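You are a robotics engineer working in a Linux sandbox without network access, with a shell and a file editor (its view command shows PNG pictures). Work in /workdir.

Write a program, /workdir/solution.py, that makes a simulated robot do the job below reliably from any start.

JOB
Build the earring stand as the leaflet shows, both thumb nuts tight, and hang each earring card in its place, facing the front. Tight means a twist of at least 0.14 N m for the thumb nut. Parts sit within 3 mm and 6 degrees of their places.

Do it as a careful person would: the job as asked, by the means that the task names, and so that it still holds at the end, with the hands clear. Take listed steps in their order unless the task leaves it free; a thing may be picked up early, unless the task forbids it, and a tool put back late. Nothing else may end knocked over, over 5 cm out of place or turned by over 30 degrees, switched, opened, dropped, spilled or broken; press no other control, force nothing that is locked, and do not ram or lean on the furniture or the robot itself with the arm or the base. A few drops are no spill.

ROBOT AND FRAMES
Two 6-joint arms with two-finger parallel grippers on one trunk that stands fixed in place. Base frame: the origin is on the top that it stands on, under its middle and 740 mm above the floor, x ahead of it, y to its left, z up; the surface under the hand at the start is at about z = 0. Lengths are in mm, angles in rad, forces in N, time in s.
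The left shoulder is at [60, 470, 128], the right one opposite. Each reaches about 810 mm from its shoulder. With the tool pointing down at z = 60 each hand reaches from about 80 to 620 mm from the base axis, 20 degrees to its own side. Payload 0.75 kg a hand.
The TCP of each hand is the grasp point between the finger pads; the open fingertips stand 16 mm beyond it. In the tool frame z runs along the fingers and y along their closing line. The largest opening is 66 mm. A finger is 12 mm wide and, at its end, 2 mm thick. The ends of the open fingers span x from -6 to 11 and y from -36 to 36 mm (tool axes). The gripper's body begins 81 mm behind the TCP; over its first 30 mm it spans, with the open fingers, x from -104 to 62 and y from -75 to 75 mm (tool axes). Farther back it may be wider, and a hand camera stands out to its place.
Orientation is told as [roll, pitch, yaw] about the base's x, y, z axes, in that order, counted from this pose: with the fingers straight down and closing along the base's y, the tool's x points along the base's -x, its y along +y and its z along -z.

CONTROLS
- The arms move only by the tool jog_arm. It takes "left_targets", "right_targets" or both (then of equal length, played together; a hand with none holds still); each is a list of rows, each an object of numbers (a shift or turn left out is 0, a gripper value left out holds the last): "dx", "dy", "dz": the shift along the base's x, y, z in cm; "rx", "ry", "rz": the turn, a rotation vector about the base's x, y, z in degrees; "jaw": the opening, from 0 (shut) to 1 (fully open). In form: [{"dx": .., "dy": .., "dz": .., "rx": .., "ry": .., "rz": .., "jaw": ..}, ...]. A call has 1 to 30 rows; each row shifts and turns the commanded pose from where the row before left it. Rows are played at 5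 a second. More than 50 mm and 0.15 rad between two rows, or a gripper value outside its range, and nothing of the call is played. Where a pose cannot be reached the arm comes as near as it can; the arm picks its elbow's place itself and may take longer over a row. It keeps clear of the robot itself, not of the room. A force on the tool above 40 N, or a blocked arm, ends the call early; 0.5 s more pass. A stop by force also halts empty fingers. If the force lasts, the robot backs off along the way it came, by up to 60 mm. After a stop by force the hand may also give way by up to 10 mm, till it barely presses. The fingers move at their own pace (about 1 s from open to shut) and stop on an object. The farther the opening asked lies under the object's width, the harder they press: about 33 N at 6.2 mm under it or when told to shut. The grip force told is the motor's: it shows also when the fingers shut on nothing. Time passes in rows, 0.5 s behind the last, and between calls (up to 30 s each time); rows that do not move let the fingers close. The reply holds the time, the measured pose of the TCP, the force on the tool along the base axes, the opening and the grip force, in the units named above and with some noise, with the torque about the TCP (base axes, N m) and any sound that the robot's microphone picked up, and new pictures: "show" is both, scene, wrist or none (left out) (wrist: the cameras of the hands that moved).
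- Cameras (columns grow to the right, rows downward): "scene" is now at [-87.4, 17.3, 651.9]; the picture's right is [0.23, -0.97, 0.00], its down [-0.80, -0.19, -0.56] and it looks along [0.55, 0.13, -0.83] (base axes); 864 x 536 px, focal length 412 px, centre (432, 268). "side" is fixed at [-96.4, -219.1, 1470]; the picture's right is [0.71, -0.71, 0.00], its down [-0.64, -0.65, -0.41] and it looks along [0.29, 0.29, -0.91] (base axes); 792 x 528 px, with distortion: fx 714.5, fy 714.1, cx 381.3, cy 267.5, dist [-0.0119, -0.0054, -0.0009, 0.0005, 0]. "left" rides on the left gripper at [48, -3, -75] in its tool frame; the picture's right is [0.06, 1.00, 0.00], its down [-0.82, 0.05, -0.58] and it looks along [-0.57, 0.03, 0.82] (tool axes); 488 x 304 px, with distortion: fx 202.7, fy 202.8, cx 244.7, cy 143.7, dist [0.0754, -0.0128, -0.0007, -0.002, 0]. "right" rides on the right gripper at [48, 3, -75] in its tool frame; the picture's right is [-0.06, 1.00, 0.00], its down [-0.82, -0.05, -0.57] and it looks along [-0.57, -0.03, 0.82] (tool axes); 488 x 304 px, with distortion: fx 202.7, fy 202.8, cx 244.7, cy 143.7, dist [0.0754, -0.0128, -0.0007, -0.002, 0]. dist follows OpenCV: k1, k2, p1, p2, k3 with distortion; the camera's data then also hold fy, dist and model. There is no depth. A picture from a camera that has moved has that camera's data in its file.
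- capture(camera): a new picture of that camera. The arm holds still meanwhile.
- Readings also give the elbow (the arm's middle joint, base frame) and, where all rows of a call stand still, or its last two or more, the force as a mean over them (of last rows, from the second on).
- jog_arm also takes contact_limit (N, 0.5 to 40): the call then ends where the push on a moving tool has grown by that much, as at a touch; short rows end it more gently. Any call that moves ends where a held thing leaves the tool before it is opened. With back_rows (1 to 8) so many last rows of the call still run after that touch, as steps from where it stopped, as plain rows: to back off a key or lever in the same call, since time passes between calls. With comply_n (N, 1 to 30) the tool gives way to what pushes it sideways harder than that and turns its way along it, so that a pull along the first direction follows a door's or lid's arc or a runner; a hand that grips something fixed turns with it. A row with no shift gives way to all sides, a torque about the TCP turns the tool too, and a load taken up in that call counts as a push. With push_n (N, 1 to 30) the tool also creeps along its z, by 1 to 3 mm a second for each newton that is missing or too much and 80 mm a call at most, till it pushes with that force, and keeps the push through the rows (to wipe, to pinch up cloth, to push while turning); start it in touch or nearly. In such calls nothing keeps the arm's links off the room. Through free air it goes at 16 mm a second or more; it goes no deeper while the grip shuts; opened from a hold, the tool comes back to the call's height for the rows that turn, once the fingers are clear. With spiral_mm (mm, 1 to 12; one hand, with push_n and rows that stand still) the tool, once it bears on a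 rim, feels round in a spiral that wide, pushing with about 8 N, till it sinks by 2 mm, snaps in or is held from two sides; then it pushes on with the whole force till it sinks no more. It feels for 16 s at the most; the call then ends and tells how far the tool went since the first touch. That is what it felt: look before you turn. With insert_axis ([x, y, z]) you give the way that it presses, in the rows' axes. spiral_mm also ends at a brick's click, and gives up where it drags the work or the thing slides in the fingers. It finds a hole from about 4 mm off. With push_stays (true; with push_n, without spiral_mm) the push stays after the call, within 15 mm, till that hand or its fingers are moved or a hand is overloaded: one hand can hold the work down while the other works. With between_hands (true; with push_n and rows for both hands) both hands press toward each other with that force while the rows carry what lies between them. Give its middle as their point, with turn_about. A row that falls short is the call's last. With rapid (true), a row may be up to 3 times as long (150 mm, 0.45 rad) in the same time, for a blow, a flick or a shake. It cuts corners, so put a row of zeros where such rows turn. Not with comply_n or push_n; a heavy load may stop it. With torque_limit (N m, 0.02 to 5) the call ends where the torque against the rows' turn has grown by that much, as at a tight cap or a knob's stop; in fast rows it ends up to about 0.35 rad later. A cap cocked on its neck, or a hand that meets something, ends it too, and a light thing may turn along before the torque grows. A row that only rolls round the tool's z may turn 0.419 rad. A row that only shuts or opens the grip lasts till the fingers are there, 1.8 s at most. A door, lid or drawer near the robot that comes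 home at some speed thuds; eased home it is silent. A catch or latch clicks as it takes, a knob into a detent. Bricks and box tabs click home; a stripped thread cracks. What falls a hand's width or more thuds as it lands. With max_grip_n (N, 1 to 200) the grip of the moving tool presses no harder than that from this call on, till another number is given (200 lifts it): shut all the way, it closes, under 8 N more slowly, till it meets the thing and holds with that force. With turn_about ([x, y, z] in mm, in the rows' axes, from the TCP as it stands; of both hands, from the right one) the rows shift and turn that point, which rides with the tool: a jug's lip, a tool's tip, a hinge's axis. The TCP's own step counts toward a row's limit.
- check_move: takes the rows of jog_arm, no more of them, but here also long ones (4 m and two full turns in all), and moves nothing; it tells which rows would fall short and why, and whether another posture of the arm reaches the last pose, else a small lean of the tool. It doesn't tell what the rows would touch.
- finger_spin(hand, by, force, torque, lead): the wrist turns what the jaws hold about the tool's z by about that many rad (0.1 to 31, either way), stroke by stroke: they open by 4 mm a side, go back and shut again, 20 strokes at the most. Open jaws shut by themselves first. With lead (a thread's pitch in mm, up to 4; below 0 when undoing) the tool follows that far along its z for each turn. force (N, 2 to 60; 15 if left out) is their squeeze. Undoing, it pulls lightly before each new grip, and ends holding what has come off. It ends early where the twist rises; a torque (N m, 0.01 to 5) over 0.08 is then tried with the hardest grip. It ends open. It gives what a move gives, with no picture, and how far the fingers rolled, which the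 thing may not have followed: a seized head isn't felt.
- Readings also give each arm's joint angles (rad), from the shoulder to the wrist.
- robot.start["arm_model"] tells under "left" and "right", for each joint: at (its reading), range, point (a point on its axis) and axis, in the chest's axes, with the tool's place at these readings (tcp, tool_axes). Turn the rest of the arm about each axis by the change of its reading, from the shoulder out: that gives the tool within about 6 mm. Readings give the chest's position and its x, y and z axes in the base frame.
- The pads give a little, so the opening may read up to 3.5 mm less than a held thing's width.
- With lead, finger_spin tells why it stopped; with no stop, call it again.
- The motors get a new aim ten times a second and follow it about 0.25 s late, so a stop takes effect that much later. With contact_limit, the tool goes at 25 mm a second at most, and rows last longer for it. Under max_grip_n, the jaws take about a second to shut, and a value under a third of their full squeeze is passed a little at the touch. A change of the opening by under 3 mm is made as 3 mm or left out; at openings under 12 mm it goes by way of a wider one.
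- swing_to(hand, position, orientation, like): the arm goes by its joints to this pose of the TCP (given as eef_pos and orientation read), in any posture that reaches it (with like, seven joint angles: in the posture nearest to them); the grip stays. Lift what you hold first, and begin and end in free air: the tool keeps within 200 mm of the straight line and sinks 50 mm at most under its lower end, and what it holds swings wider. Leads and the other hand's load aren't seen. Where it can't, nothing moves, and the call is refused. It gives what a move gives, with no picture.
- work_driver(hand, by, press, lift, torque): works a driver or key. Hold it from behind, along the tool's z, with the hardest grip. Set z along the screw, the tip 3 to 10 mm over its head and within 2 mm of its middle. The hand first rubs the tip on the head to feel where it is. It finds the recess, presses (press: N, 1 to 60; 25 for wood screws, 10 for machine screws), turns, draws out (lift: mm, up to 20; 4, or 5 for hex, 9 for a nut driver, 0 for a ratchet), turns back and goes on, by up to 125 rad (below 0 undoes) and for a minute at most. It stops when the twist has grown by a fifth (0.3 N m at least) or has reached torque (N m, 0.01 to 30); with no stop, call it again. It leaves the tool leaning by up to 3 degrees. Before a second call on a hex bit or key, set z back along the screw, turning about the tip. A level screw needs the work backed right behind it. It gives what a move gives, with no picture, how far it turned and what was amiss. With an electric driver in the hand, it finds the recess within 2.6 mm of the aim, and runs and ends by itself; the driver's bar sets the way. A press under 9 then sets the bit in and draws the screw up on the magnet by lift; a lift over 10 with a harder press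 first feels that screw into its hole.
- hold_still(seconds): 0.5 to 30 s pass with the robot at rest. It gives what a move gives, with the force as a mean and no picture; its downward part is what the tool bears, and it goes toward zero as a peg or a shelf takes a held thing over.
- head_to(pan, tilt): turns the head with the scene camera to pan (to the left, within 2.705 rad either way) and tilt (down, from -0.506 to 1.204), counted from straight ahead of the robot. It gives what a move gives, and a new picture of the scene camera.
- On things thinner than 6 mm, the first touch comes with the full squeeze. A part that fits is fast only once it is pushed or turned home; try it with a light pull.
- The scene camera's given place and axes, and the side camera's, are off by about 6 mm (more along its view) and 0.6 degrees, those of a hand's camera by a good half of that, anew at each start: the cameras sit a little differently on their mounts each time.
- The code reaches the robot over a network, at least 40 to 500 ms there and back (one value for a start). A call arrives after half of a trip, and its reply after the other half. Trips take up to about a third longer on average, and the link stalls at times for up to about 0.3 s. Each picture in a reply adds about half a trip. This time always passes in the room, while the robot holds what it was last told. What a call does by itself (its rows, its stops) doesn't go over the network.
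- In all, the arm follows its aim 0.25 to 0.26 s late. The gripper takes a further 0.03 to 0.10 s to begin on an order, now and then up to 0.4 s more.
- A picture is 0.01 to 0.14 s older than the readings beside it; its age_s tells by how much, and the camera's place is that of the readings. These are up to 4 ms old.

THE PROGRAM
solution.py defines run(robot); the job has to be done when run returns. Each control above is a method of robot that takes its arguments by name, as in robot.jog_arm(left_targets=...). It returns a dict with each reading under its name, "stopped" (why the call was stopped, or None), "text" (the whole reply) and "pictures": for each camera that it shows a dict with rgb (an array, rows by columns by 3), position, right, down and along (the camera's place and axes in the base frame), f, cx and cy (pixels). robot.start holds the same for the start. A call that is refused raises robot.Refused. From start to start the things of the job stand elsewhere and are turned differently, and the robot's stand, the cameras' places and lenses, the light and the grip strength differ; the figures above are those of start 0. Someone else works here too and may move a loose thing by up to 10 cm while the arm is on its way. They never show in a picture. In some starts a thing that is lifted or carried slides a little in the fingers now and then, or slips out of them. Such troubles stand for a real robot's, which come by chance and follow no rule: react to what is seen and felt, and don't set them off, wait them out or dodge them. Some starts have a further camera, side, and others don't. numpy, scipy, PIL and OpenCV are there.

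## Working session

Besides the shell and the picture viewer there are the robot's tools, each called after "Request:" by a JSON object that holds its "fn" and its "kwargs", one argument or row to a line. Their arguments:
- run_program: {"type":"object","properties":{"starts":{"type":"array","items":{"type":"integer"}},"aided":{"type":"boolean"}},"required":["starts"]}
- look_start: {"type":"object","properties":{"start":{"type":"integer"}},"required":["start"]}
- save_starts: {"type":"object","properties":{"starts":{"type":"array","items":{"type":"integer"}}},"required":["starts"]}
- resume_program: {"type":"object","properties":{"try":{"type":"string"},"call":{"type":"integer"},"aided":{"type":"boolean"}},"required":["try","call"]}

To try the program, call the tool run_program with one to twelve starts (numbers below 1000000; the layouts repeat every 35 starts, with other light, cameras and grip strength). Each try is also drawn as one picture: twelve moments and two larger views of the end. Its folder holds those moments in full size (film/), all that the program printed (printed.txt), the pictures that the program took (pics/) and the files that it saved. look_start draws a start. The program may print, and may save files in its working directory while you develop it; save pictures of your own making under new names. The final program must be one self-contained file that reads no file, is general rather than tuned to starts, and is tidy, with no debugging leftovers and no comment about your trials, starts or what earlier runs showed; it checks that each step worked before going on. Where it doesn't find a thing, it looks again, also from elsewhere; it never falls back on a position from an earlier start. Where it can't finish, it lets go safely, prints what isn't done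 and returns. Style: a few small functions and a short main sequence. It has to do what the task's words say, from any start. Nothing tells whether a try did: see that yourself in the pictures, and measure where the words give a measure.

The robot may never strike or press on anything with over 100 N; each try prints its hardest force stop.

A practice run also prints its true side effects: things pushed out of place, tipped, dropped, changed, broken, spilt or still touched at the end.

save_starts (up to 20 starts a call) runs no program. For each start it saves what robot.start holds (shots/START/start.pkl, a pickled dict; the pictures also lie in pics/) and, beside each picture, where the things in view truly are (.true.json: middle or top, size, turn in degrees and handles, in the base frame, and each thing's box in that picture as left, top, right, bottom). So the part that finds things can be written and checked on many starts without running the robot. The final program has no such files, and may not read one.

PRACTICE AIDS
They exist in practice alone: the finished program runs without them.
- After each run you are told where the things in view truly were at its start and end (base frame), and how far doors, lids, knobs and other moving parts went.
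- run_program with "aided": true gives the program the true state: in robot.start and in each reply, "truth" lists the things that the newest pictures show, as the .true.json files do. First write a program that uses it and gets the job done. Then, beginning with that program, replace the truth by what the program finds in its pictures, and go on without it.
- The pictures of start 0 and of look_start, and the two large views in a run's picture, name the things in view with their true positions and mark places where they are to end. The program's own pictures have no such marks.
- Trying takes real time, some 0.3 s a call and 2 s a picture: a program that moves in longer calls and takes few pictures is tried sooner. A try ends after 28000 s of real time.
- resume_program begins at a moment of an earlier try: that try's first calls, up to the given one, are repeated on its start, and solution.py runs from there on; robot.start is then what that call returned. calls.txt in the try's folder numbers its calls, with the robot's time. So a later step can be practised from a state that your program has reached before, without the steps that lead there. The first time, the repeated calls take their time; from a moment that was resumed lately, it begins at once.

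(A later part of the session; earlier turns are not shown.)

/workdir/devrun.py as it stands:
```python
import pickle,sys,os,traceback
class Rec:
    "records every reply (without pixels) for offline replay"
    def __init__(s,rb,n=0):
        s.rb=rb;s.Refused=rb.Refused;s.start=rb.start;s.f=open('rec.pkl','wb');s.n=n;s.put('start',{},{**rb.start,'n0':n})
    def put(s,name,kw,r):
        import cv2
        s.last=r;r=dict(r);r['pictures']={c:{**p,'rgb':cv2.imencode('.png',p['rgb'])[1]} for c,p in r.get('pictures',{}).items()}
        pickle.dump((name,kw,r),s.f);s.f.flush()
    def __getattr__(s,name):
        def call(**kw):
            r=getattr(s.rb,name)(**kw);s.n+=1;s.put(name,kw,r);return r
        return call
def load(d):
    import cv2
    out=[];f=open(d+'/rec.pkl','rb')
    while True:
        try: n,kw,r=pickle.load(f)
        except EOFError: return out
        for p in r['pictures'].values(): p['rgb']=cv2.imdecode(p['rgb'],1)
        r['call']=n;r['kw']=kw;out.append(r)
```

```bash
cd /workdir; cat src/l_cards.py src/b_parts.py src/g_survey.py src/e_world.py
```

```text
# ---------------------------------------------------------------- the cards

CARD_ROWS = [("pink", "black", "pink"), ("teal", "cream", "teal"), ("black", "cream", "black")]  # lowest rail first


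def card_seat(column, row):
    y, z = NOTCHES[row]
    return pose((52 * (column - 1), y, TOP + z + 6))


def ends_match(view, shape, m, others):
    """How well a shape's two ends, which tell its place along its x axis, show at this pose (0 to 1)."""
    points, normal, contrast = view.edge_points(shape, m, view.draw([(shape, m), *others]), 2.)
    if len(points) < 8:
        return 0.
    strength, where = view.edge_strength(view.pixels(place(m, points)), normal, contrast, 3)
    weights = unit(view.slopes(m, points, normal)[:, :3])[:, 0] ** 2 * [points[:, 0] < 0, points[:, 0] > 0]
    return np.mean(weights @ (strength * np.exp(-0.6 * where ** 2)).max(1) / np.maximum(weights.sum(1), 3))


def locate_card(cell, card, cov, reach, guesses=()):
    """Finds a card in the last picture, up to reach to either side of where it is thought to be, or of a guess.
    Its ends count extra, unless it is held: then too little of them shows."""
    view, frame, held = cell.picture(), cell.world.seen(card.frame), card.frame == "tool"
    others, found = cell.bodies([part for part in cell.parts if part is not card]), [(0.33 if held else 0.92, None)]
    for guess, x in product((card.at, *guesses), range(-reach, reach + 1, 3)):
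        fit = Fit(view, card.shape, frame @ guess @ pose((x, 0, 0)), cov, others)
        aside = abs((inv(frame @ guess) @ fit.pose)[0, 3])
        extra = -aside / 80 if held else ends_match(view, card.shape, fit.pose, others) - aside / 150
        found.append((fit.share + extra, fit.pose))
    best = max(found, key=lambda item: item[0])[1]
    if best is not None:
        card.at = inv(frame) @ best
    return best is not None


def card_grip(cell, card):
    """The easiest way to hold a card by its hook, both where it is and at its place."""
    relief, ways = cell.relief([part for part in cell.parts if part.name in CARDS]), []
    for yaw in (0, 180):
        for pitch in (0, -4, 4, -8, 8, -12, 12, -16, 16):
            grip = hand_at((0, 0, -4), yaw, pitch)
            mark = (cell.awkwardness(raised(cell.where(card) @ grip, 5), 26, relief)
                    + cell.awkwardness(cell.world.where("stand") @ card.seat @ grip, 14, relief))
            ways.append((mark + abs(pitch) / 4, grip))
    return min(ways, key=lambda way: way[0])[1]


def take_card(cell, card, grip):
    """Takes an upright card by its hook."""
    cell.travel(raised(cell.where(card) @ grip, 22), jaw=15 if card.frame == "stand" else 26)
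    cell.track(card.frame)
    doubt = moved(spread((3, 0.3, 0.4), (4, 0.3, 0.3)), pose((0, -3, 0 if card.frame == "stand" else -44)))
    if not locate_card(cell, card, doubt, 18):
        raise Trouble(f"the {card.name} card is not where it was")
    target = upright(cell.where(card)) @ grip
    cell.settle(raised(target, 10), 1.5)
    cell.settle(target, 1.2)
    cell.seize(card, 7.1, 0.75)
    card.at = inv(grip)
    cell.rock_free(cell.world.where() @ inv(TIP), (0, 0, 3))


def hang_card(cell, card):
    """Brings the card's back up to the rail, then lowers its hook over it; under the sign, the hand leans forward."""
    lean = 8 if card.seat[1, 3] > 40 else 0

    def at(height, back):
        target = card.seat @ pose((0, back - lean / 5, height), (lean, 0, 0))
        return cell.carrying(card, cell.world.where("stand") @ target)

    cell.travel(at(22, -15))
    for _ in range(4):
        cell.track("stand")
        locate_card(cell, card, spread((1.5, 0.4, 1.2), (0.7, 2, 0.7)), 9)
        cell.settle(at(15, -3), 1.2)
        cell.go(at(13, 0.5), at(1, 0.5), speed=4, pressing=True)
        if cell.within(card, "stand")[2, 3] < card.seat[2, 3] + 6:
            break
        cell.go(at(15, 0), at(22, -15))
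    else:
        raise Trouble(f"the {card.name} card does not go onto its rail")
    cell.release(card, 13, "stand", card.seat)
    cell.go(cell.world.where() @ pose((0, 0, -24)), speed=8)


def set_card_back(cell, card, depth):
    """Pushes a card's hook back against the rail with shut fingers; else its weight tips the rail forward."""
    def at(back, up=0):
        return cell.world.where("stand") @ card.seat @ pose((0, back - 7, up - 3)) @ hand

    ways = [pose(rpy=(8, 0, 0)) @ hand_at((0, 0, 0), yaw, pitch) for yaw in (0, 180) for pitch in (0, -8, 8)]
    relief = cell.relief([part for part in cell.parts if part.name in CARDS])
    in_front = cell.world.where("stand") @ card.seat @ pose((0, -10, 0))
    hand = min(ways, key=lambda way: cell.awkwardness(in_front @ way, 0, relief))
    cell.travel(at(-7, 25), jaw=0)
    cell.track("stand")
    cell.settle(at(-6), 1.5)
    cell.go(at(depth), speed=3, pressing=True)
    cell.go(at(-7), at(-9, 25), speed=8)


def card_is_hung(cell, card, aside=2):
    """Whether the last picture shows the card in its place, be the rail upright or tipped forward."""
    tipped = card.seat @ pose((0, -2.4, 0), (7, 0, 0))
    seen = locate_card(cell, card, spread((2.5, 0.7, 1), (4, 0.5, 0.5)), 15, [tipped])
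    return seen and (abs((inv(card.seat) @ card.at)[:3, 3]) < (aside, 4, 2.5)).all()


def stray_cards(cell, cards):
    """The cards of a row that are out of place, also at a second and closer look."""
    inspect(cell, place(cards[1].seat, (0, 0, -15)))
    amiss = []
    for card in [card for card in cards if not card_is_hung(cell, card)]:
        inspect(cell, place(card.seat, (0, 0, -15)), 145)
        if not card_is_hung(cell, card):
            amiss.append(card)
    return amiss
# ---------------------------------------------------------------- the parts (mm)
# Stand frame: x to the right and y to the back as seen from the front, z up from the table.

NEAR = 12
TABLE, WALNUT, BIRCH, STEEL = (200, 170, 110), (102, 80, 60), (200, 165, 105), (150, 150, 150)
HOLE, RUBBER, MASK, BRASS = (30, 22, 18), (35, 35, 35), (4, 4, 4), (200, 160, 50)
SHADE, PAPER, MIRROR = (90, 68, 40), (235, 235, 235), (165, 128, 52)
CARD_COLOURS = {"black": ((58, 56, 52), (60, 75, 150), (125, 120, 110)),  # the card, its stones and its leaves
                "cream": ((235, 225, 180), (75, 115, 60), (135, 105, 40)),
                "teal": ((60, 140, 130), (210, 120, 60), (150, 85, 50)),
                "pink": ((230, 152, 150), (215, 200, 160), (145, 110, 40))}
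TOP, SIDE_X, STUD_Y, STUD_TOP, FOOT = 16, 85, -72, 33, 8
NOTCHES = [(-24, 62), (14, 90), (52, 118), (78, 146)]  # (y, height) on a side: three rails, the sign


def notch(at, level, half, depth, chamfer):
    c = np.sign(depth) * chamfer
    return [(at - half - chamfer, level), (at - half, level + c), (at - half, level + depth),
            (at + half, level + depth), (at + half, level + c), (at + half + chamfer, level)]


def base_shape():
    shape = box(-104, 104, -90, 90, 0, TOP, WALNUT)
    for x in (-SIDE_X, SIDE_X):
        shape += patch(rectangle(x - 3.45, x + 3.45, 23.5, 64.5), TOP, HOLE)
        shape += plate(circle(x, STUD_Y, 2.55), 2, TOP, STUD_TOP, STEEL)
    return shape


def side_shape():
    outline = [(-56, 0)]
    for y, z in NOTCHES:
        outline += [(y - 12 if z < 140 else 68, z), *notch(y, z, 1.87, -8, 0.8), (min(y + 12, 87), z)]
    outline += [(87, 0), (64, 0), (64, -10), (24, -10), (24, 0)]
    return (plate(outline, 0, -3, 3, BIRCH) + box(-11, 11, -83, -50, 0, FOOT, BIRCH)
            + patch(circle(0, STUD_Y, 3), FOOT, HOLE))


def bar_shape(height, colour):
    outline = [(-98, 0), *notch(-SIDE_X, 0, 3.5, 6, 2.3), *notch(SIDE_X, 0, 3.5, 6, 2.3), (98, 0)]
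    return plate(outline + [(98, height), (-98, height)], 1, -1.5, 1.5, colour)


def rack_shape():
    shape = box(-56, 128, -108, 92, 0, 16, BIRCH)
    for y in (-66, 50):
        for x0, x1 in ((26, 34), (38, 60), (64, 86), (90, 112), (116, 124)):
            shape += box(x0, x1, y - 4, y + 4, 16, 29.5, BIRCH)
    for x in (-40, 0):
        shape += patch(rectangle(x - 3.45, x + 3.45, 21.5, 62.5), 16, HOLE) + box(x - 2, x + 2, -76, -72, 16, 23, STEEL)
    return shape


def card_shape(colour):
    """The origin is under the middle of the hook, where the rail's top comes."""
    outline = [(-3.95, -48.4), (-2.35, -48.4), (-2.35, 0), (2.35, 0), (2.35, -6), (4.2, -10), (5.2, -9.5),
               (3.95, -6), (3.95, 1.6), (-3.95, 1.6)]
    paper, stone, leaf = CARD_COLOURS[colour]
    earrings = Shape()
    for x in (-8.3, 8.3):
        drop = [(x, -14.5), (x - 4.3, -18), (x - 4.3, -24), (x, -31), (x + 4.3, -24), (x + 4.3, -18)]
        earrings += patch(circle(x, -9.8, 4.4, 8), 5.2, stone) + patch(drop, 5, leaf)
    return plate(outline, 0, -18, 18, paper) + earrings.at(pose(rpy=(90, 0, 0)))


def tray_shape():
    shape = box(-78, 78, -80, 80, 0, 18, BIRCH)
    for y in (-56, 0, 56):
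        shape += patch(rectangle(-78, 78, y - 2.4, y + 2.4), 18, SHADE)
    return shape


@lru_cache(64)
def fingers(width, colour=MASK):
    """Both fingers in the tool frame: all of them as a mask, or their tapered ends to be fitted."""
    rings = [(-0.9, 9.1, 0.07, 1.3, 15.3), (-17.4, 18.7, 4.7, 22.4, -32), (-26, 27, 7, 28, -56), (-22, 22, 5, 28, -80)]
    shape = Shape()
    for sign in (-1, 1):
        ends = [[(x, sign * (y + width / 2), r[4]) for x, y in rectangle(*r[:4])] for r in rings]
        for lower, upper in zip(ends, ends[1:] if colour == MASK else ends[1:2]):
            shape += loft(lower, upper, colour)
    shape.edges = [e for e in shape.edges if e[:2, 2].max() > 0
                   and not any(p[0] > 15 and abs(p[1]) < width / 2 + 10 for p in e[:2])]
    return shape


def hand_points(width):
    return np.r_[fingers(width).points, PALM.points]


PALM = (box(-40, 40, -75, 75, -90, -81, MASK) + box(-104, -40, -38, 38, -90, -81, MASK)
        + box(30, 66, -24, 24, -70, -60, MASK))
BASE, SIDE, RACK = base_shape(), side_shape(), rack_shape()
TRAY, CARDS = tray_shape(), {colour: card_shape(colour) for colour in CARD_COLOURS}
NUT_FAR = plate(circle(0, 0, 10.5, 24), 2, 3.5, 12, BRASS) + patch(circle(0, 0, 2.75), 12, HOLE)
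NUT = Shape(plate(circle(0, 0, 11, 24), 2, 4, 12.8, MIRROR).faces) + patch(circle(0, 0, 10.9, 24), 13, MIRROR)
WHOLE_NUT = (plate(circle(0, 0, 10.9, 24), 2, 4, 13, MIRROR) + plate(circle(0, 0, 5.5), 2, 0, 4, MIRROR)
             + patch(circle(0, 0, 2.6), 13, HOLE) + patch(circle(0, 0, 2.6), 0, HOLE).at(pose(rpy=(180, 0, 0))))
LEAFLET = box(-205, 205, 0, 1.5, 0, 310, PAPER).at(pose(rpy=(-33, 0, 0)))
RAIL, SIGN = bar_shape(20, BIRCH), bar_shape(46, WALNUT)


# ---------------------------------------------------------------- finding things

TRAY_ROWS = [("black", "cream", "teal"), ("cream", "pink", "black"), ("black", "teal", "pink")]
ASIDE, PARKED = (200, 640, 270), (330, -450, 240)  # where the left and the right hand are out of the way
MIDAIR = (300, 300, 300)  # where the left hand waits while the right one moves


def tray_slot(column, row):
    return pose((56 * (column - 1), 56 * (row - 1), 6), (-4, 0, 0)) @ pose((0, 3.15, 48.4))


def list_parts(cell):
    cell.add("base", BASE, "stand")
    cell.add("rack", RACK, "rack")
    cell.add("tray", TRAY, "tray")
    for x in (0, -40):
        cell.add("side", SIDE, "rack", pose((x, -2, 16)))
    for x in (114, 88, 62):
        cell.add("rail", RAIL, "rack", pose((x, -8, 22), (0, 0, 90)))
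    cell.add("sign", SIGN, "rack", pose((36, -8, 22), (0, 0, 90)))
    for row, colours in enumerate(TRAY_ROWS):
        for column, colour in enumerate(colours):
            cell.add(colour, CARDS[colour], "tray", tray_slot(column, row))


def clear_view(arm, position):
    """Takes a hand up and out of the head camera's way."""
    arm.follow(arm.paced([arm.q - (0, 0.15, 0, 0, -0.15, 0), arm.posture(pose(position) @ DOWN)], 38), jaw=66)


def head_view(cell, pan):
    reply = cell.robot.head_to(pan=pan, tilt=0.98)
    cell.arm.read(reply)
    return View(reply["pictures"]["scene"])


def shape_of(cell, frame):
    return sum((part.shape.at(part.at) for part in cell.parts if part.frame == frame), Shape())


def seen_from(cell, view, but=None):
    return [(part.shape, inv(view.pose) @ cell.where(part)) for part in cell.parts
            if part.frame != but and part.frame in ("table", *cell.world.origins)]


def looking_at(point, distance, azimuth, elevation, aside=15):
    """The tool's pose from which the hand camera sees a point, so many degrees aside from the fingers' direction."""
    ray = pose(rpy=(0, elevation, azimuth))[:3, 0]
    tool = pose(rpy=(0, elevation + aside - 90, azimuth)) @ DOWN
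    return pose(point - ray * distance - tool[:3, :3] @ CAMERA[:3, 3]) @ tool


def spot(cell, frame, centre):
    """Finds the stand, the rack or the tray with the head camera, turning the head and seeking wider if need be."""
    for pan, reach in ((0.35, 190), (0.1, 260), (0.6, 260)):
        view = head_view(cell, pan)
        m = find(view, shape_of(cell, frame), pose(centre), reach, range(0, 360, 20), seen_from(cell, view, frame))
        if m is not None:
            return cell.world.put(frame, m, 8, 1.5)
    raise Trouble(f"the {frame} is not to be seen")


def overlook(cell):
    """Looks over the stand from three sides, which also shows the errors of the arm's readings."""
    empty = not cell.held()
    for azimuth, jaw in ((0, 66), (50, 35), (-70, 66)):
        view = looking_at(cell.world.where("stand")[:3, 3], 250, azimuth, 72)
        cell.travel(*cell.cleared([view], 66), jaw=jaw if empty else None)
        cell.look(*["tool"] * empty, *World.FLAT)


def look_round(cell):
    """Takes the hand out of the way and looks whether the stand, the rack or the tray has been moved."""
    cell.travel(pose((260, 480, 320) if cell.held() else ASIDE) @ DOWN)
    view = head_view(cell, 0.35)
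    for frame in World.FLAT:
        known = cell.world.where(frame)
        m = find(view, shape_of(cell, frame), known, 130, range(-40, 41, 20), seen_from(cell, view, frame))
        if m is not None and norm(to_vec(inv(known) @ m) / (22, 22, 99, 1, 1, 0.1)) > 1:
            cell.world.put(frame, m, 8, 1.5)
            cell.travel(*cell.cleared([looking_at(m[:3, 3], 250, np.degrees(cell.arm.bearing(m[:3, 3])), 65)]))
            cell.look(frame)
    overlook(cell)


def survey(cell):
    list_parts(cell)
    clear_view(cell.right, PARKED)
    clear_view(cell.arm, ASIDE)
    for frame, centre in (("stand", (320, 200, 0)), ("rack", (350, 470, 0)), ("tray", (400, 0, 0))):
        spot(cell, frame, centre)
    view = head_view(cell, 0.35)
    others = seen_from(cell, view)
    maps = edge_maps(view, others)
    for m in candidates(view, maps, NUT_FAR, pose((270, 60, 0)), 180, [0])[:2]:
        cell.add("nut", NUT, "table", m)
    m = candidates(view, maps, LEAFLET, pose((500, 200, 0), (0, 0, -90)), 130, [0])[0]
    fit = Fit(view, LEAFLET, inv(view.pose) @ m, spread((10, 15, 2), (5, 0.3, 3)), others)
    cell.add("leaflet", LEAFLET, "table", view.pose @ fit.pose)
    cell.world.put("vise", VISE, 0, 0)
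    cell.add("vise", WRIST, "vise")
    note_vise(cell)
    overlook(cell)
# ---------------------------------------------------------------- where things are

class World:
    """A Kalman filter over the errors of the arm's readings, the hand camera's mount and the places of
    the frames that hold the parts. Every fit in a hand picture refines all of them."""

    OFFSET, FLEX, SHIFT, MOUNT, PLAY = slice(0, 6), slice(6, 8), slice(8, 11), slice(11, 17), slice(17, 26)
    FLAT = ("stand", "rack", "tray")  # these lie on the table; the right hand and a stray part may be turned any way
    FRAMES = {name: slice(26 + 6 * k, 32 + 6 * k) for k, name in enumerate(FLAT + ("vise", "stray"))}
    PLAY_SIZE = np.r_[np.radians([0.1, 0.1, 0.15, 0.4, 0.3, 0.2]), 0.5, 0.5, 0.7]

    def __init__(self, arm):
        self.arm, self.x, self.seen_at, self.origins = arm, np.zeros(56), arm.q, {}
        self.cov = np.diag(np.r_[np.radians([1.5, 1.5, 2, 2, 3, 3, 0.5, 0.5]), [2] * 3, [3] * 3,
                                 np.radians([0.5] * 3), self.PLAY_SIZE, [0] * 30] ** 2)

    def put(self, name, m, mm, deg):
        s = self.FRAMES[name]
        self.origins[name] = raised(upright(m), -m[2, 3]) if name in self.FLAT else m
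        self.x[s], self.cov[s], self.cov[:, s] = 0, 0, 0
        self.loosen(name, mm, deg)

    def loosen(self, name, mm, deg):
        s = self.FRAMES[name]
        self.cov[s, s] += spread((mm, mm, 0), (0, 0, deg)) if name in self.FLAT else spread(mm, deg)

    def error(self, q, x):
        flex = np.r_[0, x[self.FLEX] * (np.sin(q[1]), np.sin(q[1] + q[2]) - 1), 0, 0, 0]
        return x[self.OFFSET] + x[self.PLAY][:6] + flex

    def shift(self, x):
        return pose(x[self.SHIFT] + x[self.PLAY][6:])

    def tool_at(self, q, x=None):
        x = self.x if x is None else x
        return self.shift(x) @ self.arm.chain(q + self.error(q, x))[0]

    def joints(self, tool):
        """What the joints read when the tool truly is at this pose."""
        q = self.arm.posture(inv(self.shift(self.x)) @ tool)
        q -= self.error(q - self.error(q, self.x), self.x)
        if q[2] < 0.36 or (q[:5] < self.arm.range[:5, 0]).any() or (q[:5] > self.arm.range[:5, 1] - 0.02).any():
            raise Trouble("a pose is out of the arm's reach")
        return np.r_[q[:5], wrap(q[5])]

    def where(self, name="tool", x=None):
        x = self.x if x is None else x
        if name == "table":
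            return np.eye(4)
        if name in self.FRAMES:
            return self.origins[name] @ from_vec(x[self.FRAMES[name]])
        tool = self.tool_at(self.arm.q, x)
        return tool if name == "tool" else tool @ from_vec(x[self.MOUNT]) @ CAMERA

    def seen(self, name, x=None):
        return inv(self.where("camera", x)) @ self.where(name, x)

    def forget_play(self):
        keep = np.ones(len(self.x))
        keep[self.PLAY] = 0.97 * np.exp(-abs(self.arm.q - self.seen_at).max() / 0.4)
        self.x, self.cov, self.seen_at = self.x * keep, self.cov * np.outer(keep, keep), self.arm.q
        self.cov[self.PLAY, self.PLAY] += np.diag((1 - keep[self.PLAY] ** 2) * self.PLAY_SIZE ** 2)

    def doubt(self, name):
        guess = self.seen(name)
        h = np.array([to_vec(inv(guess) @ self.seen(name, self.x + d)) for d in np.eye(len(self.x)) * 1e-5]).T * 1e5
        return guess, h, h @ self.cov @ h.T + spread(0.1, 0.04)

    def observe(self, view, name, shape, others, least):
        guess, h, cov = self.doubt(name)
        fit = Fit(view, shape, guess, cov, others)
        if fit.share >= least:
            gain = self.cov @ h.T @ inv(cov)
            self.x = self.x + gain @ to_vec(inv(guess) @ fit.pose)
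            self.cov = self.cov - gain @ (cov - fit.cov) @ gain.T
        return fit.share
```

```bash
cd /workdir; cat t91.py; cat devcell.py; cat exp_vise.py; cat sol.sh
```

```text
"offline: coverage of inside-stand landings"
from dev import *
import collections
def load(d,k):
    n,c=pickle.load(open('%s/cp_%d.pkl'%(d,k),'rb'))
    for b,x in zip(c.named('rail')+c.named('sign'),(114,88,62,36)): b.slot=pose((x,-8,22),(0,0,90))
    return c
import __main__
for n in ('Cell','Arm','World','Part','Shape'): setattr(__main__,n,globals()[n])
def landing(c,card,rng):
    S=c.world.where('stand')
    while 1:
        x,y,yaw=card.seat[0,3]+rng.normal()*12,card.seat[1,3]-18+rng.uniform(-28,28),rng.choice([0,180])+rng.normal()*30
        m=pose((x,y,0),(0,0,yaw))@pose(rpy=(rng.choice([85,-100]),0,0))@pose(-card.shape.middle)
        p=place(m,card.shape.points)
        if abs(p[:,0]).max()<81.5: return S@raised(m,16-p[:,2].min()),(round(x),round(y),round(yaw))
if __name__=='__main__':
    rng=np.random.default_rng(int(sys.argv[1]));D=[d for d in sorted(glob.glob('runs/04[68]_*')+glob.glob('runs/050_*')) if os.path.exists(d+'/cp_22.pkl')];N=collections.Counter()
    for i in range(int(sys.argv[2])):
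        d,k=rng.choice(D),rng.choice([9,10,11,9,10,11,15,16,17,15,16,17,20,21,22]);c=load(d,k);part=steps(c)[k][2]
        m,at=landing(c,part,rng);c.world.put('stray',m,2,2);part.frame,part.at='stray',np.eye(4);t=time.time();S=inv(c.world.where('stand'))
        try:
            moves,push,pick=best_plan(c,part);r=''.join('c' if p.name in CARDS else 'LMTS'[int(np.argmin([abs(p.at[1,3]-y) for y,_ in NOTCHES]))] for p,_,_ in moves)
            r+=' push %s'%(S[:3,:3]@(push[1]-push[0])[:3,3]).round()[:2].astype(int) if push else ' pick %d'%pick[1];N[len(moves),bool(push)]+=1
        except Trouble: r='NONE';N[r]+=1
        print(d[5:].replace('_start',':'),k,'yaw%.0f'%np.degrees(turn_about_z(c.world.where('stand'))),at,r,'%.0fs'%(time.time()-t),flush=True)
    print(N)
"development harness: logging, overlays, checkpoints"
import sys; sys.path.insert(0,'/workdir')
import dev,copy
from dev import *
from devrun import Rec
from exlib import aim
P=lambda t:pose(t['centre'][:2]+[0],(0,0,t['yaw']))
def log(*a):
    with open('log.txt','a') as f: print(*a,file=f)
def d6(m): v=to_vec(m);return np.r_[v[:3],np.degrees(v[3:])]
_look,_observe,_locate,_follow,_grip=Cell.look,Cell.observe,Cell.locate,Arm.follow,Arm.grip
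def snap(c):
    W=c.world
    pickle.dump((c.robot.n,W.where('camera'),W.where(),c.arm.width,[(p.name,p.frame,c.where(p)) for p in c.parts]),open('states.pkl','ab'))
def look(c,*frames):
    out=_look(c,*frames);snap(c);return out
def observe(c,frame,*a,**k):
    W=c.world;g=inv(W.where())@W.where(frame);r=_observe(c,frame,*a,**k);e=difference(inv(g),inv(W.where(frame))@W.where())
    log(c.robot.n,'  observe',frame,'%.2f'%r,-e[:3].round(1),-np.degrees(e[3:]).round(1));return r
def locate(c,part,*a,**k):
    g=part.at;r=_locate(c,part,*a,**k);log(c.robot.n,'  locate',part.name,part.frame,r,'%.2f/%d'%(dev.LAST.share,dev.LAST.count),d6(inv(g)@part.at).round(1));snap(c);return r
def follow(a,path,*b,**k):
    _follow(a,path,*b,**k)
    if len(path):
        e=difference(a.chain(a.q)[0],a.chain(path[-1])[0])
        log(a.robot.n,a.hand[0],'t%.0f'%a.reply['time'],'rows',len(path),a.chain(a.q)[0][:3,3].round(),'err',e[:3].round(1),np.degrees(e[3:]).round(1),'F',a.reply[a.hand+'_force'],'w',a.width,a.reply['stopped'] or '')
_send=Arm.send
def send(a,rows,**k):
    r=_send(a,rows,**k);t=[l for l in a.reply['text'].split('\n') if 'heard' in l]
    if t or not r or (rows and all(x.get('dx',0)==0 for x in rows) and sum(x.get('rz',0) for x in rows)<-1): log(a.robot.n,'send t%.0f'%a.reply['time'],'j6 %.0f twist %.2f'%(np.degrees(a.q[5]),a.twist()),a.width,(a.reply['stopped'] or '')[:75],*t)
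    return r
Arm.send=send
def grip(a,*b,**k):
    _grip(a,*b,**k);log(a.robot.n,'grip',b,a.width,a.reply[a.hand+'_finger_force'])
_fit=Fit.__init__
def fit(f,*a,**k): _fit(f,*a,**k);dev.LAST=f
Fit.__init__=fit
Cell.look,Cell.observe,Cell.locate,Arm.follow,Arm.grip=look,observe,locate,follow,grip
def checkpoint(c,tag,quiet=False):
    rb=c.robot;n=rb.n;c.robot=c.arm.robot=None;v,c.view=c.view,None
    if hasattr(c,'right'): c.right.robot=None
    pickle.dump((n,c),open('cp_%s.pkl'%tag,'wb'));c.robot=c.arm.robot=rb;c.view=v
    if hasattr(c,'right'): c.right.robot=rb
    if not quiet: print('checkpoint',tag,n)
def restore(robot,d,tag):
    n,c=pickle.load(open('/workdir/runs/%s/cp_%s.pkl'%(d,tag),'rb'));rb=Rec(robot,n);c.robot=c.arm.robot=rb
    W=c.world
    if len(W.x)==35:
        k=np.r_[:26,26,27,31,32,33,37,38,39,43];x,cov=np.zeros(56),np.zeros((56,56));W.origins={}
        for j,f in enumerate(W.FLAT):
            v=W.x[26+3*j:29+3*j];W.origins[f]=from_vec([v[0],v[1],0,0,0,v[2]]);T=np.eye(35);T[26+3*j:28+3*j,26+3*j:28+3*j]=W.origins[f][:2,:2].T;W.cov=T@W.cov@T.T
        x[:26]=W.x[:26];cov[np.ix_(k,k)]=W.cov;W.x,W.cov=x,cov
    if not hasattr(c,'right'):
        rb.start={**pickle.load(open('/workdir/runs/%s/rec.pkl'%d,'rb'))[2],**rb.start};c.right=Arm(rb,'right')
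        c.world.put('vise',VISE,0,0);c.add('vise',WRIST,'vise');note_vise(c)
        for p in c.parts: p.taken_from=p.sought_at=None
    if hasattr(c,'right'): c.right.robot=rb
    for p in c.parts: p.askew=getattr(p,'askew',False);p.firm=getattr(p,'firm',p.name not in CARDS and (p.name,p.frame)!=('sign','stand'))
    return c
TRAY_ORDER=(('black','cream','teal'),('cream','pink','black'),('black','teal','pink'))
slot=lambda i,j:pose((56*i,56*j,6),(-1.3,0,0))@pose((0,3.15,48.4))
def aided_cell(robot):
    rb=Rec(robot);c=Cell(rb);c.right=Arm(rb,'right');T=rb.start['truth']
    by=lambda n:[t for t in T if t['name']==n]
    c.world.put('stand',P(by('earring stand base')[0]),3,1)
    c.world.put('rack',P(min(by('stepped side'),key=lambda t:t['centre'][1])),3,1)
    cards=by('earring card');c.world.put('tray',pose([*np.mean([t['centre'][:2] for t in cards],0),0],(0,0,cards[0]['yaw']))@pose((0,-3,0)),3,1)
    c.add('base',BASE,'stand');c.add('rack',RACK,'rack');c.add('tray',TRAY,'tray')
    for x in (0,-40): c.add('side',SIDE,'rack',pose((x,-2,16)))
    for x in (114,88,62): c.add('rail',RAIL,'rack',pose((x,-8,22),(0,0,90)))
    c.add('sign',SIGN,'rack',pose((36,-8,22),(0,0,90)))
    for j,r in enumerate(TRAY_ORDER):
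        for i,k in enumerate(r): c.add(k,CARDS[k],'tray',slot(i-1,j-1))
    return c
def right_to(c,m,**k):
    a=c.right;a.follow(a.paced([a.posture(m)],35),**k)
def show(c,t,d,az,el):
    try: right_to(c,aim(t,d,az,el,18),show='wrist')
    except Trouble: log('unreachable show')
def calib(c):
    S=c.world.where('stand')
    c.travel(aim(S[:3,3],260,0,75,15));c.look('tool','stand','rack','tray')
    c.travel(aim(S[:3,3],230,60,70,15),jaw=35);c.look('tool','stand','rack')
    c.travel(aim(S[:3,3],240,-80,70,15),jaw=66);c.look('stand','tray')
def watch(rb):
    "logs true jumps of things between pictures (aided runs)"
    put=rb.put;last={}
    def put2(name,kw,r):
        put(name,kw,r)
        for t in r.get('truth') or []:
            if t['name']=='earring stand base':
                p=np.r_[t['centre'][:2],t['yaw']]
                if 'p' in last and norm(p-last['p'])>3: log(rb.n,'TRUE base moved',(p-last['p']).round())
                last['p']=p
    rb.put=put2;return rb
NAMES={'side':'stepped side','rail':'card rail','sign':'stall sign',**{k:'earring card' for k in CARDS}}
def dump(c,part,far,near,found):
    T=[t for t in c.robot.last.get('truth') or [] if t['name']==NAMES.get(part.name)];m=c.where(part);p=c.middle(part)
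    V=lambda S:[(cv2.imencode('.png',s.view.rgb)[1],s.view.valid,s.view.focal,s.view.centre,s.view.pose) for s in S]
    pickle.dump(dict(name=part.name,far=V(far),near=V(near),centre=part.sought_at,m=m,found=found,truth=T,tool=inv(c.world.where('camera'))@c.world.where(),parts=[(q.name,q.frame,c.where(q)) for q in c.parts if q is not part],right=c.right.width),open('search_%d.pkl'%c.robot.n,'wb'))
    t=min(T,key=lambda t:norm(p-t['centre'])) if T else None
    log(c.robot.n,'NEAR',part.name,len(near),[round(float(s),2) for s,_ in found],p.round(),'tilt %.0f'%tilt(m),'TRUE',t and ((p-t['centre']).round(),t['tilt']))
FOUND=[];_refined,_closely,_pick,_put=dev.refined,dev.look_closely,dev.pick_up,World.put
def refined(*a): r=_refined(*a);FOUND.append(r);return r
def look_closely(c,part,sights):
    n=len(sights);log(c.robot.n,'FAR',[round(float(s),2) for s,_ in FOUND]);FOUND.clear()
    r=_closely(c,part,sights);dump(c,part,sights[:n],sights[n:],list(FOUND));FOUND.clear();return r
def pick_up(c,part,hold,width):
    log(c.robot.n,'HOLD',width,d6(hold@inv(TIP))[:3].round(),round(tilt(c.where(part)@hold@DOWN)),round(picking_mark(c,part,hold,width,c.relief([part]))),part.name!='nut' and passing(part,hold,width)[::2]);return _pick(c,part,hold,width)
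def put(W,name,m,mm,deg):
    if name in W.FLAT and name in W.origins and mm==8: log(W.arm.robot.n,'MOVED',name,d6(inv(W.where(name))@m).round())
    return _put(W,name,m,mm,deg)
dev.refined,dev.look_closely,dev.pick_up,World.put=refined,look_closely,pick_up,put
_lc=dev.locate_card
def locate_card(c,card,*a,**k):
    g=card.at;r=_lc(c,card,*a,**k);log(c.robot.n,'  card',card.name,card.frame,r,d6(inv(g)@card.at).round(1));snap(c);return r
dev.locate_card=locate_card
def main(robot,start=None,until=99,TRIES=5,ks=None,before=None):
    import traceback
    out=[]
    def say(*a):
        log(c.robot.n,*a)
        if a[0].startswith('Not done'): out.append(a[0])
        if a[0]=='Trouble:': out.append('%d:%s'%(k,str(a[1]).replace('a move was cut short: stopped in row','')[:44]))
    dev.print=say;dev.d6=d6;dev.TRIES=TRIES;k=0
    c=None
    try:
        if start:
            c=restore(robot,*start);watch(c.robot);k=start[1]
        else: c=Cell(watch(Rec(robot)));survey(c)
        S=steps(c)
        for k in ks or range(k,min(until,len(S))):
            log(c.robot.n,'STEP',k,S[k][1].__name__);checkpoint(c,k,quiet=True)
            if before: before(c,k)
            attempt(c,*S[k][1:])
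        out.append('DONE')
    except (Trouble,Failure) as e: out.append('FAILED %d@%d'%(k,c.robot.n))
    except Exception as e: log(traceback.format_exc());out.append('CRASH %d %r'%(k,e))
    try:
        import judge
        out.append(judge.judge(c.robot.capture(camera='scene').get('truth') or []))
    except Exception as e: out.append(repr(e))
    print(out)
"dev: injected drops at the given steps, with recovery"
from devcell import *
import devcell,traceback
INJ={'on':None}
_travel=Cell.travel
def travel(c,target,jaw=None,**k):
    if INJ['on'] is not None and any(p.frame=='tool' for p in c.parts): INJ['now']=INJ['on'];INJ['on']=None
    return _travel(c,target,jaw,**k)
Cell.travel=travel
_fol=Arm.follow
def follow(a,path,*b,**k):
    if INJ.get('now') is not None:
        d=np.cumsum(norm(np.diff([a.chain(q)[0][:3,3] for q in [a.goal,*path]],axis=0),axis=1))
        j=min(int(np.searchsorted(d,INJ['now'])),len(path)-3);INJ['now']=None
        rows=a.rows(path[:j+4])+[{}]*3
        j=max(j-1,0);rows[j].update(opening(a.width+10));rows[min(j+5,len(rows)-1)].update(opening(0))
        a.send(rows+[{}]*4);a.goal=a.q
        raise Trouble('injected drop')
    return _fol(a,path,*b,**k)
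Arm.follow=follow
def main(robot,plan):
    "plan: start -> (steps, {step: mm along the travel})"
    s=int(os.getcwd().split('start')[-1]);ks,drop=plan[s]
    def before(c,k): INJ['on']=drop.get(k)
    devcell.main(robot,ks=ks,before=before,TRIES=4)
#!/bin/bash
# sol.sh "args of main" [module]
cat > /workdir/solution.py <<X
import sys; sys.path.insert(0,'/workdir')
from ${2:-devcell} import main
def run(robot): main(robot$1)
X
```

```bash
cd /workdir; export OMP_NUM_THREADS=1 OPENBLAS_NUM_THREADS=1; (timeout 500 python3 t91.py 1 20 > /tmp/t91a.txt 2>&1 &) ; timeout 500 python3 t91.py 2 20 > /tmp/t91b.txt 2>&1; sleep 20; cat /tmp/t91a.txt /tmp/t91b.txt | cut -c1-170
```

```text
048:85 16 yaw-92 (10, -24, 207) L pick 36 6s
050:41 15 yaw6 (-58, -9, 189) L push [ 23 -53] 13s
050:41 17 yaw6 (49, 10, 39) NONE 6s
046:61 22 yaw-86 (19, -29, -13)  pick 36 3s
050:10 11 yaw-166 (55, 12, -11) NONE 24s
048:81 15 yaw168 (-44, -30, 131) L pick 50 14s
048:81 9 yaw168 (-51, 54, -2) STM push [-7 32] 37s
046:7 20 yaw-88 (-53, -41, 165) L pick 50 11s
048:87 20 yaw-92 (-41, -26, 202) L push [  2 -58] 10s
048:81 11 yaw168 (63, 54, 179) ccSTM pick 50 16s
046:68 16 yaw-99 (-4, -32, 151) L pick 36 5s
048:83 20 yaw105 (-50, -58, 203)  pick 36 1s
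050:92 22 yaw-96 (34, -20, 23) NONE 9s
050:1 17 yaw-87 (32, 15, 20) L push [-58   3] 9s
048:84 11 yaw-176 (52, 24, 26) ccST pick 36 11s
048:88 11 yaw-90 (51, 21, 112) NONE 10s
048:81 15 yaw168 (-52, 9, 160) ML push [  7 -32] 19s
050:78 21 yaw-10 (-2, -25, 11)  pick 36 1s
050:41 11 yaw6 (34, 20, -21) L pick 36 5s
050:78 9 yaw-10 (-54, 45, 180) STML push [20 54] 28s
Counter({(1, False): 5, 'NONE': 4, (1, True): 3, (0, False): 3, (3, True): 1, (5, False): 1, (4, False): 1, (2, True): 1, (4, True): 1})
050:4 9 yaw-92 (-38, 17, 188) STML pick 50 19s
046:64 15 yaw-172 (-40, -24, 156) L push [ -8 -57] 12s
050:9 15 yaw-90 (-53, 22, 184) ML push [33  0] 21s
046:59 11 yaw-98 (40, 58, -49) ccST pick 50 11s
050:1 10 yaw-87 (-18, 17, 32) ML pick 36 11s
048:85 20 yaw-92 (-49, -47, 206)  pick 36 1s
048:85 20 yaw-92 (-36, -64, 211) L pick 50 8s
048:88 15 yaw-90 (-50, 15, 30) L pick 36 4s
050:2 17 yaw-178 (55, -9, 19) NONE 13s
048:85 11 yaw-92 (50, 7, 148) L pick 36 5s
046:67 15 yaw-100 (-52, 0, 178) ML push [-11 -31] 24s
048:87 22 yaw-93 (41, -31, 192)  push [-49 -31] 4s
050:2 10 yaw-177 (-8, 50, -23) cSTM push [ 3 58] 28s
048:85 9 yaw-92 (-55, 57, 19) ST push [-2 58] 16s
050:1 9 yaw-87 (-48, 49, 149) ST pick 36 3s
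046:60 15 yaw-74 (-54, 23, 203) ML push [ 9 32] 18s
046:61 9 yaw-86 (-42, 37, 164) STML pick 50 25s
050:4 22 yaw-92 (45, -21, 220) NONE 5s
048:91 11 yaw-171 (59, 22, 179) ccSTM push [ -5 -33] 20s
046:29 21 yaw-173 (-11, -59, -12)  pick 36 1s
Counter({(2, True): 4, (4, False): 3, (1, False): 3, (2, False): 2, (0, False): 2, 'NONE': 2, (1, True): 1, (0, True): 1, (4, True): 1, (5, True): 1})
```

```bash
cd /workdir; cat src/a_geom.py src/d_arm.py
```

```text
"""Builds the earring stand as the leaflet shows and hangs its cards.

The left hand does the work. Models of the parts are fitted to the edges in its camera's pictures, which also shows
the errors of the arm's readings. Each step is checked by sight or feel and done again if need be. A part that has
been moved or has fallen is sought, picked up and set upright with the help of the right hand.
The job's sequence is at the end of the file.
"""
from contextlib import suppress
from functools import cached_property, lru_cache
from itertools import chain, combinations, product

import cv2
import numpy as np
from numpy.linalg import inv, norm
from scipy.spatial import KDTree
from scipy.spatial.transform import Rotation


# ---------------------------------------------------------------- poses (4x4, mm)

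def pose(at=(0, 0, 0), rpy=(0, 0, 0)):
    m = np.eye(4)
    m[:3, :3] = Rotation.from_euler("xyz", rpy, degrees=True).as_matrix()
    m[:3, 3] = at
    return m


def from_vec(v):
    m = np.eye(4)
    m[:3, :3] = Rotation.from_rotvec(v[3:]).as_matrix()
    m[:3, 3] = v[:3]
    return m


def to_vec(m):
    return np.r_[m[:3, 3], Rotation.from_matrix(m[:3, :3]).as_rotvec()]


def place(m, points):
    return np.asarray(points, float) @ m[:3, :3].T + m[:3, 3]


def adjoint(m):
    """Carries a small motion (shift, turn) from the frame m into its parent frame."""
    r = m[:3, :3]
    return np.block([[r, np.cross(m[:3, 3], r.T).T], [np.zeros((3, 3)), r]])


def spread(mm, deg):
    """Covariance of a small motion with these standard deviations."""
    return np.diag(np.r_[np.broadcast_to(mm, 3), np.radians(np.broadcast_to(deg, 3))] ** 2)


def moved(cov, m):
    return adjoint(m) @ cov @ adjoint(m).T


def unit(v):
    return v / np.maximum(norm(v, axis=-1, keepdims=True), 1e-9)


# ---------------------------------------------------------------- shapes

class Shape:
    """Flat faces (corners, normal, colour) and edges (two ends, the normals of both sides)."""

    def __init__(self, faces=(), edges=()):
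        self.faces, self.edges = list(faces), list(edges)

    def __add__(self, other):
        return Shape(self.faces + other.faces, self.edges + other.edges)

    def at(self, m):
        r = m[:3, :3]
        return Shape([(place(m, p), r @ n, c) for p, n, c in self.faces],
                     [np.r_[place(m, e[:2]), e[2:] @ r.T] for e in self.edges])

    @cached_property
    def points(self):
        """Points on the surface, about 4 mm apart."""
        lines = []
        for p, _, _ in self.faces:
            lines += list(np.linspace(p[:2], p[:1:-1], int(norm(p[2] - p[1]) / 4) + 2) if len(p) == 4
                          else zip(p, np.roll(p, -1, 0)))
        points = np.concatenate([np.linspace(a, b, int(norm(b - a) / 4) + 2) for a, b in lines])
        return points[np.unique(np.round(points / 1.5), axis=0, return_index=True)[1]]

    @cached_property
    def middle(self):
        return (self.points.min(0) + self.points.max(0)) / 2


def loft(lower, upper, colour):
    """The solid between two flat outlines with matching corners."""
    a, b = np.array(lower, float), np.array(upper, float)
    up = unit(np.cross(a, np.roll(a, -1, 0)).sum(0))
    if up @ (b - a).sum(0) < 0:
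        a, b, up = a[::-1], b[::-1], -up
    a2, b2 = np.roll(a, -1, 0), np.roll(b, -1, 0)
    out = unit(np.cross(b2 - a, b - a2))
    faces, edges = [(a, -up, colour), (b, up, colour)], []
    for i, n in enumerate(out):
        faces.append((np.array([a[i], a2[i], b2[i], b[i]]), n, colour))
        edges += [np.array([a[i], a2[i], n, -up]), np.array([b[i], b2[i], n, up]),
                  np.array([a[i], b[i], n, out[i - 1]])]
    return Shape(faces, edges)


def plate(outline, axis, lo, hi, colour):
    return loft(np.insert(np.array(outline, float), axis, lo, 1),
                np.insert(np.array(outline, float), axis, hi, 1), colour)


def rectangle(x0, x1, y0, y1):
    return [(x0, y0), (x1, y0), (x1, y1), (x0, y1)]


def circle(x, y, r, n=16):
    t = np.arange(n) * 2 * np.pi / n
    return np.c_[x + r * np.cos(t), y + r * np.sin(t)]


def box(x0, x1, y0, y1, z0, z1, colour):
    return plate(rectangle(x0, x1, y0, y1), 2, z0, z1, colour)


def patch(outline, z, colour):
    """A hole or mark in a level face."""
    p, up = np.insert(np.array(outline, float), 2, z + 0.05, 1), np.array([0, 0, 1.])
    return Shape([(p, up, colour)], [np.array([a, b, up, 0 * up]) for a, b in zip(p, np.roll(p, -1, 0))])


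# ---------------------------------------------------------------- the arm

DOWN = np.diag([-1., 1, -1, 1])
CAMERA = pose((48, -3, -75)) @ from_vec(np.r_[0, 0, 0, np.radians([-28.06, -26.44, 83.61])])
TIP = pose((-4, 0, -15.3))  # from between the fingertips to the TCP
JOINTS = [0, 1, 3, 4, 5, 6]
BANDS = np.radians([0.2, 0.5, 0.4, 0.1, 0.12, 0.25])  # how far each joint stops short of its aim


class Trouble(Exception):
    """A step did not work."""


class Arm:
    """Moves an arm along paths of joint angles. It learns how far the joints sag and lag, and aims ahead by that."""

    def __init__(self, robot, hand):
        self.robot, self.hand = robot, hand
        model = robot.start["arm_model"][hand]
        chest = np.array(robot.start["chest position"])
        self.zero, self.range = np.array(model["at"])[JOINTS], np.array(model["range"])[JOINTS]
        self.axes, self.points = unit(np.array(model["axis"])[JOINTS]), np.array(model["point"])[JOINTS] + chest
        self.home = pose(model["tcp"] + chest)
        self.home[:3, :3] = Rotation.from_matrix(np.array(model["tool_axes"]).T).as_matrix()
        self.shoulder = self.points[1]
        self.read(robot.start)
        self.lag = np.r_[np.zeros(6), np.radians([1, 0.5]), BANDS]
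        self.doubt = np.diag(np.r_[np.zeros(6), np.radians([0.4, 0.3]), BANDS / 3] ** 2)
        self.restart()

    def chain(self, q):
        """The tool's pose at these joint angles, and how it shifts and turns with each of them."""
        r, t, axes, points = np.eye(3), np.zeros(3), [], []
        for axis, point, angle in zip(self.axes, self.points, q - self.zero):
            axes.append(r @ axis)
            points.append(r @ point + t)
            turn = cv2.Rodrigues(axis * angle)[0]
            r, t = r @ turn, t + r @ (point - turn @ point)
        m = np.eye(4)
        m[:3, :3], m[:3, 3] = r @ self.home[:3, :3], r @ self.home[:3, 3] + t
        return m, np.c_[np.cross(axes, m[:3, 3] - np.array(points)), axes].T

    def bearing(self, point):
        return np.arctan2(*(point - self.shoulder)[1::-1])

    def posture(self, tool, q=None):
        """The joint angles for a pose: those nearest to q, or else with the elbow up."""
        if q is None:
            swing = self.bearing(tool[:3, 3])
            q = np.array([swing, 0.3, 1.3, 0, 1.5, swing - turn_about_z(tool @ DOWN)])
            q[[0, 5]] *= self.axes[0, 2]
        for _ in range(14):
            m, jacobian = self.chain(q)
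            step = np.linalg.solve(jacobian, difference(tool, m))
            q = q + step * min(1, 0.5 / max(abs(step).max(), 1e-9))
            if abs(step).max() < 2e-3:
                return np.r_[q[:5], wrap(q[5])]
        raise Trouble("a pose is out of the arm's reach")

    def read(self, reply):
        self.reply, self.width = reply, reply[self.hand + "_grip_width"]
        tool = pose(reply[self.hand + "_eef_pos"], np.degrees(reply[self.hand + "_orientation"])) @ DOWN
        self.q = np.array(reply[self.hand + "_joint angles"])[JOINTS]
        if self.q[2] > 0.3:  # a stretched arm's pose tells little about its joints
            with suppress(Trouble):
                self.q = self.posture(tool, self.q)

    def paced(self, waypoints, speed):
        """Joint angles, row by row, that lead through the waypoints, easing in and out."""
        waypoints = np.array([self.goal, *waypoints])
        places = np.array([self.chain(q)[0][:3, 3] for q in waypoints])
        lengths, turns = norm(np.diff(places, axis=0), axis=1), abs(np.diff(waypoints, axis=0)).max(1)
        times = np.r_[0, np.cumsum(np.maximum(lengths / speed, turns / 0.125) + 1e-6)]
        count = int(np.ceil(times[-1] + min(times[-1], 2)))
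        pace = np.minimum(np.minimum(np.arange(count) + 1, count - np.arange(count)), 3)
        return np.array([np.interp(np.cumsum(pace) / pace.sum() * times[-1], times, j) for j in waypoints.T]).T

    def lags(self, q):
        """What each figure of the lag adds to the joints' aim: an offset of the command, sag and friction."""
        tool, jacobian = self.chain(q)
        axes, sag = np.eye(6), np.zeros((6, 2))
        axes[3:, 3:], sag[1, 0], sag[2, 1] = tool[:3, :3], jacobian[2, 1] / 500, jacobian[2, 2] / 300
        return np.c_[np.linalg.solve(jacobian, axes), sag, np.diag(self.way)]

    def restart(self):
        """At first, and after a stop, the arm is aimed about where it is."""
        self.goal, self.way, self.missed = self.q, np.zeros(6), np.zeros(6)
        self.lag[:6], self.doubt[:6], self.doubt[:, :6] = 0, 0, 0
        self.doubt[:6, :6] = spread(2.5, 0.7)
        self.command = self.chain(self.q + self.lags(self.q) @ self.lag)[0]

    def rows(self, path, nudge=0):
        """The rows that take the arm's goal along a path."""
        rows = []
        for q in path:
            moving = abs(q - self.goal) > 8e-4
            self.goal, self.way = np.where(moving, q, self.goal), np.where(moving, np.sign(q - self.goal), self.way)
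            before, self.command = self.command, self.chain(self.goal + self.lags(self.goal) @ self.lag + nudge)[0]
            step = difference(self.command, before)
            parts = int(max(norm(step[:3]) / 49, norm(step[3:]) / 0.148)) + 1
            rows += [row(step / parts) for _ in range(parts)]
        return rows

    def roll(self, angle, rate):
        """The rows that turn the last joint alone to this angle, by rate degrees each."""
        turn = self.chain(self.goal + self.lags(self.goal)[:, 6:] @ self.lag[6:])[1][3:, 5] * (angle - self.goal[5])
        self.command[:3, :3] = Rotation.from_rotvec(turn).as_matrix() @ self.command[:3, :3]
        self.goal, count = np.r_[self.goal[:5], angle], int(norm(turn) / np.radians(rate)) + 1
        return [row(np.r_[0, 0, 0, turn / count]) for _ in range(count)]

    def relax(self):
        """The rows that leave the arm resting where it is, pulling in no direction."""
        self.goal, self.way = self.q, np.zeros(6)
        return self.rows([self.q])

    def send(self, rows, **options):
        """Plays rows; tells whether they ran to their end."""
        rows = rows + [{}]
        for k in range(0, len(rows), 30):
            self.read(self.robot.jog_arm(**{self.hand + "_targets": rows[k:k + 30]}, **options))
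            if self.reply["stopped"] or "out of reach" in self.reply["text"]:
                self.restart()
                return False
        return True

    def follow(self, path, jaw=None, pressing=False, nudge=0):
        """Plays a path. When pressing, the aim stays beyond where the tool has come to rest."""
        start, rows = self.q, self.rows(path, nudge) or [{}]
        if jaw is not None:
            rows[len(rows) // 2].update(opening(jaw))
        if not self.send(rows):
            raise Trouble("a move was cut short: " + (self.reply["stopped"] or "out of reach"))
        if not pressing:
            self.missed, h = wrap(self.goal - self.q), self.lags(self.goal)
            noise = np.where(abs(self.q - start) > 0.01, 0.0035, 0.01) + np.maximum(abs(self.missed) - 0.02, 0)
            gain = self.doubt @ h.T @ inv(h @ self.doubt @ h.T + np.diag(noise ** 2))
            self.lag, self.doubt = self.lag + gain @ (self.missed + nudge), self.doubt - gain @ h @ self.doubt
            self.doubt[:6, :6] += spread(0.15, 0.03)
            self.goal = self.q

    def swing(self, tool, like):
        """Goes by the joints to a pose, in a posture like the given one."""
        turns = Rotation.from_matrix((tool @ DOWN)[:3, :3]).as_euler("xyz")
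        self.read(self.robot.swing_to(hand=self.hand, position=tool[:3, 3].tolist(), orientation=turns.tolist(),
                                      like=np.insert(self.posture(tool, like), 2, 0).tolist()))
        self.restart()

    def grip(self, width, force=200):
        self.send([opening(width)], max_grip_n=force)

    def twist(self):
        """The torque against a clockwise turn of the fingers."""
        return -self.chain(self.q)[0][:3, 2] @ self.reply[self.hand + "_torque"]


def row(step):
    return dict(zip(("dx", "dy", "dz", "rx", "ry", "rz"), np.r_[step[:3] / 10, np.degrees(step[3:])].tolist()))


def opening(width):
    return {"jaw": min(width / 66, 1.)}


def difference(a, b):
    """The shift and the turn, along the base's axes, that take pose b to pose a."""
    return np.r_[a[:3, 3] - b[:3, 3], Rotation.from_matrix(a[:3, :3] @ b[:3, :3].T).as_rotvec()]


def turn_about_z(m):
    return np.arctan2(m[1, 0], m[0, 0])


def upright(m):
    return pose(m[:3, 3], (0, 0, np.degrees(turn_about_z(m))))


def tilt(m):
    """By how many degrees a pose's z axis leans."""
    return np.degrees(np.arccos(np.clip(m[2, 2], -1, 1)))


def wrap(angle):
    return (angle + np.pi) % (2 * np.pi) - np.pi


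def hand_at(tips, yaw=0, pitch=0, roll=0):
    """The tool's pose with the fingertips at a point, pointing down; at yaw 0 its camera is on the -x side."""
    return pose(tips, (roll, pitch, yaw)) @ DOWN @ TIP


def raised(m, height):
    return pose((0, 0, height)) @ m
```

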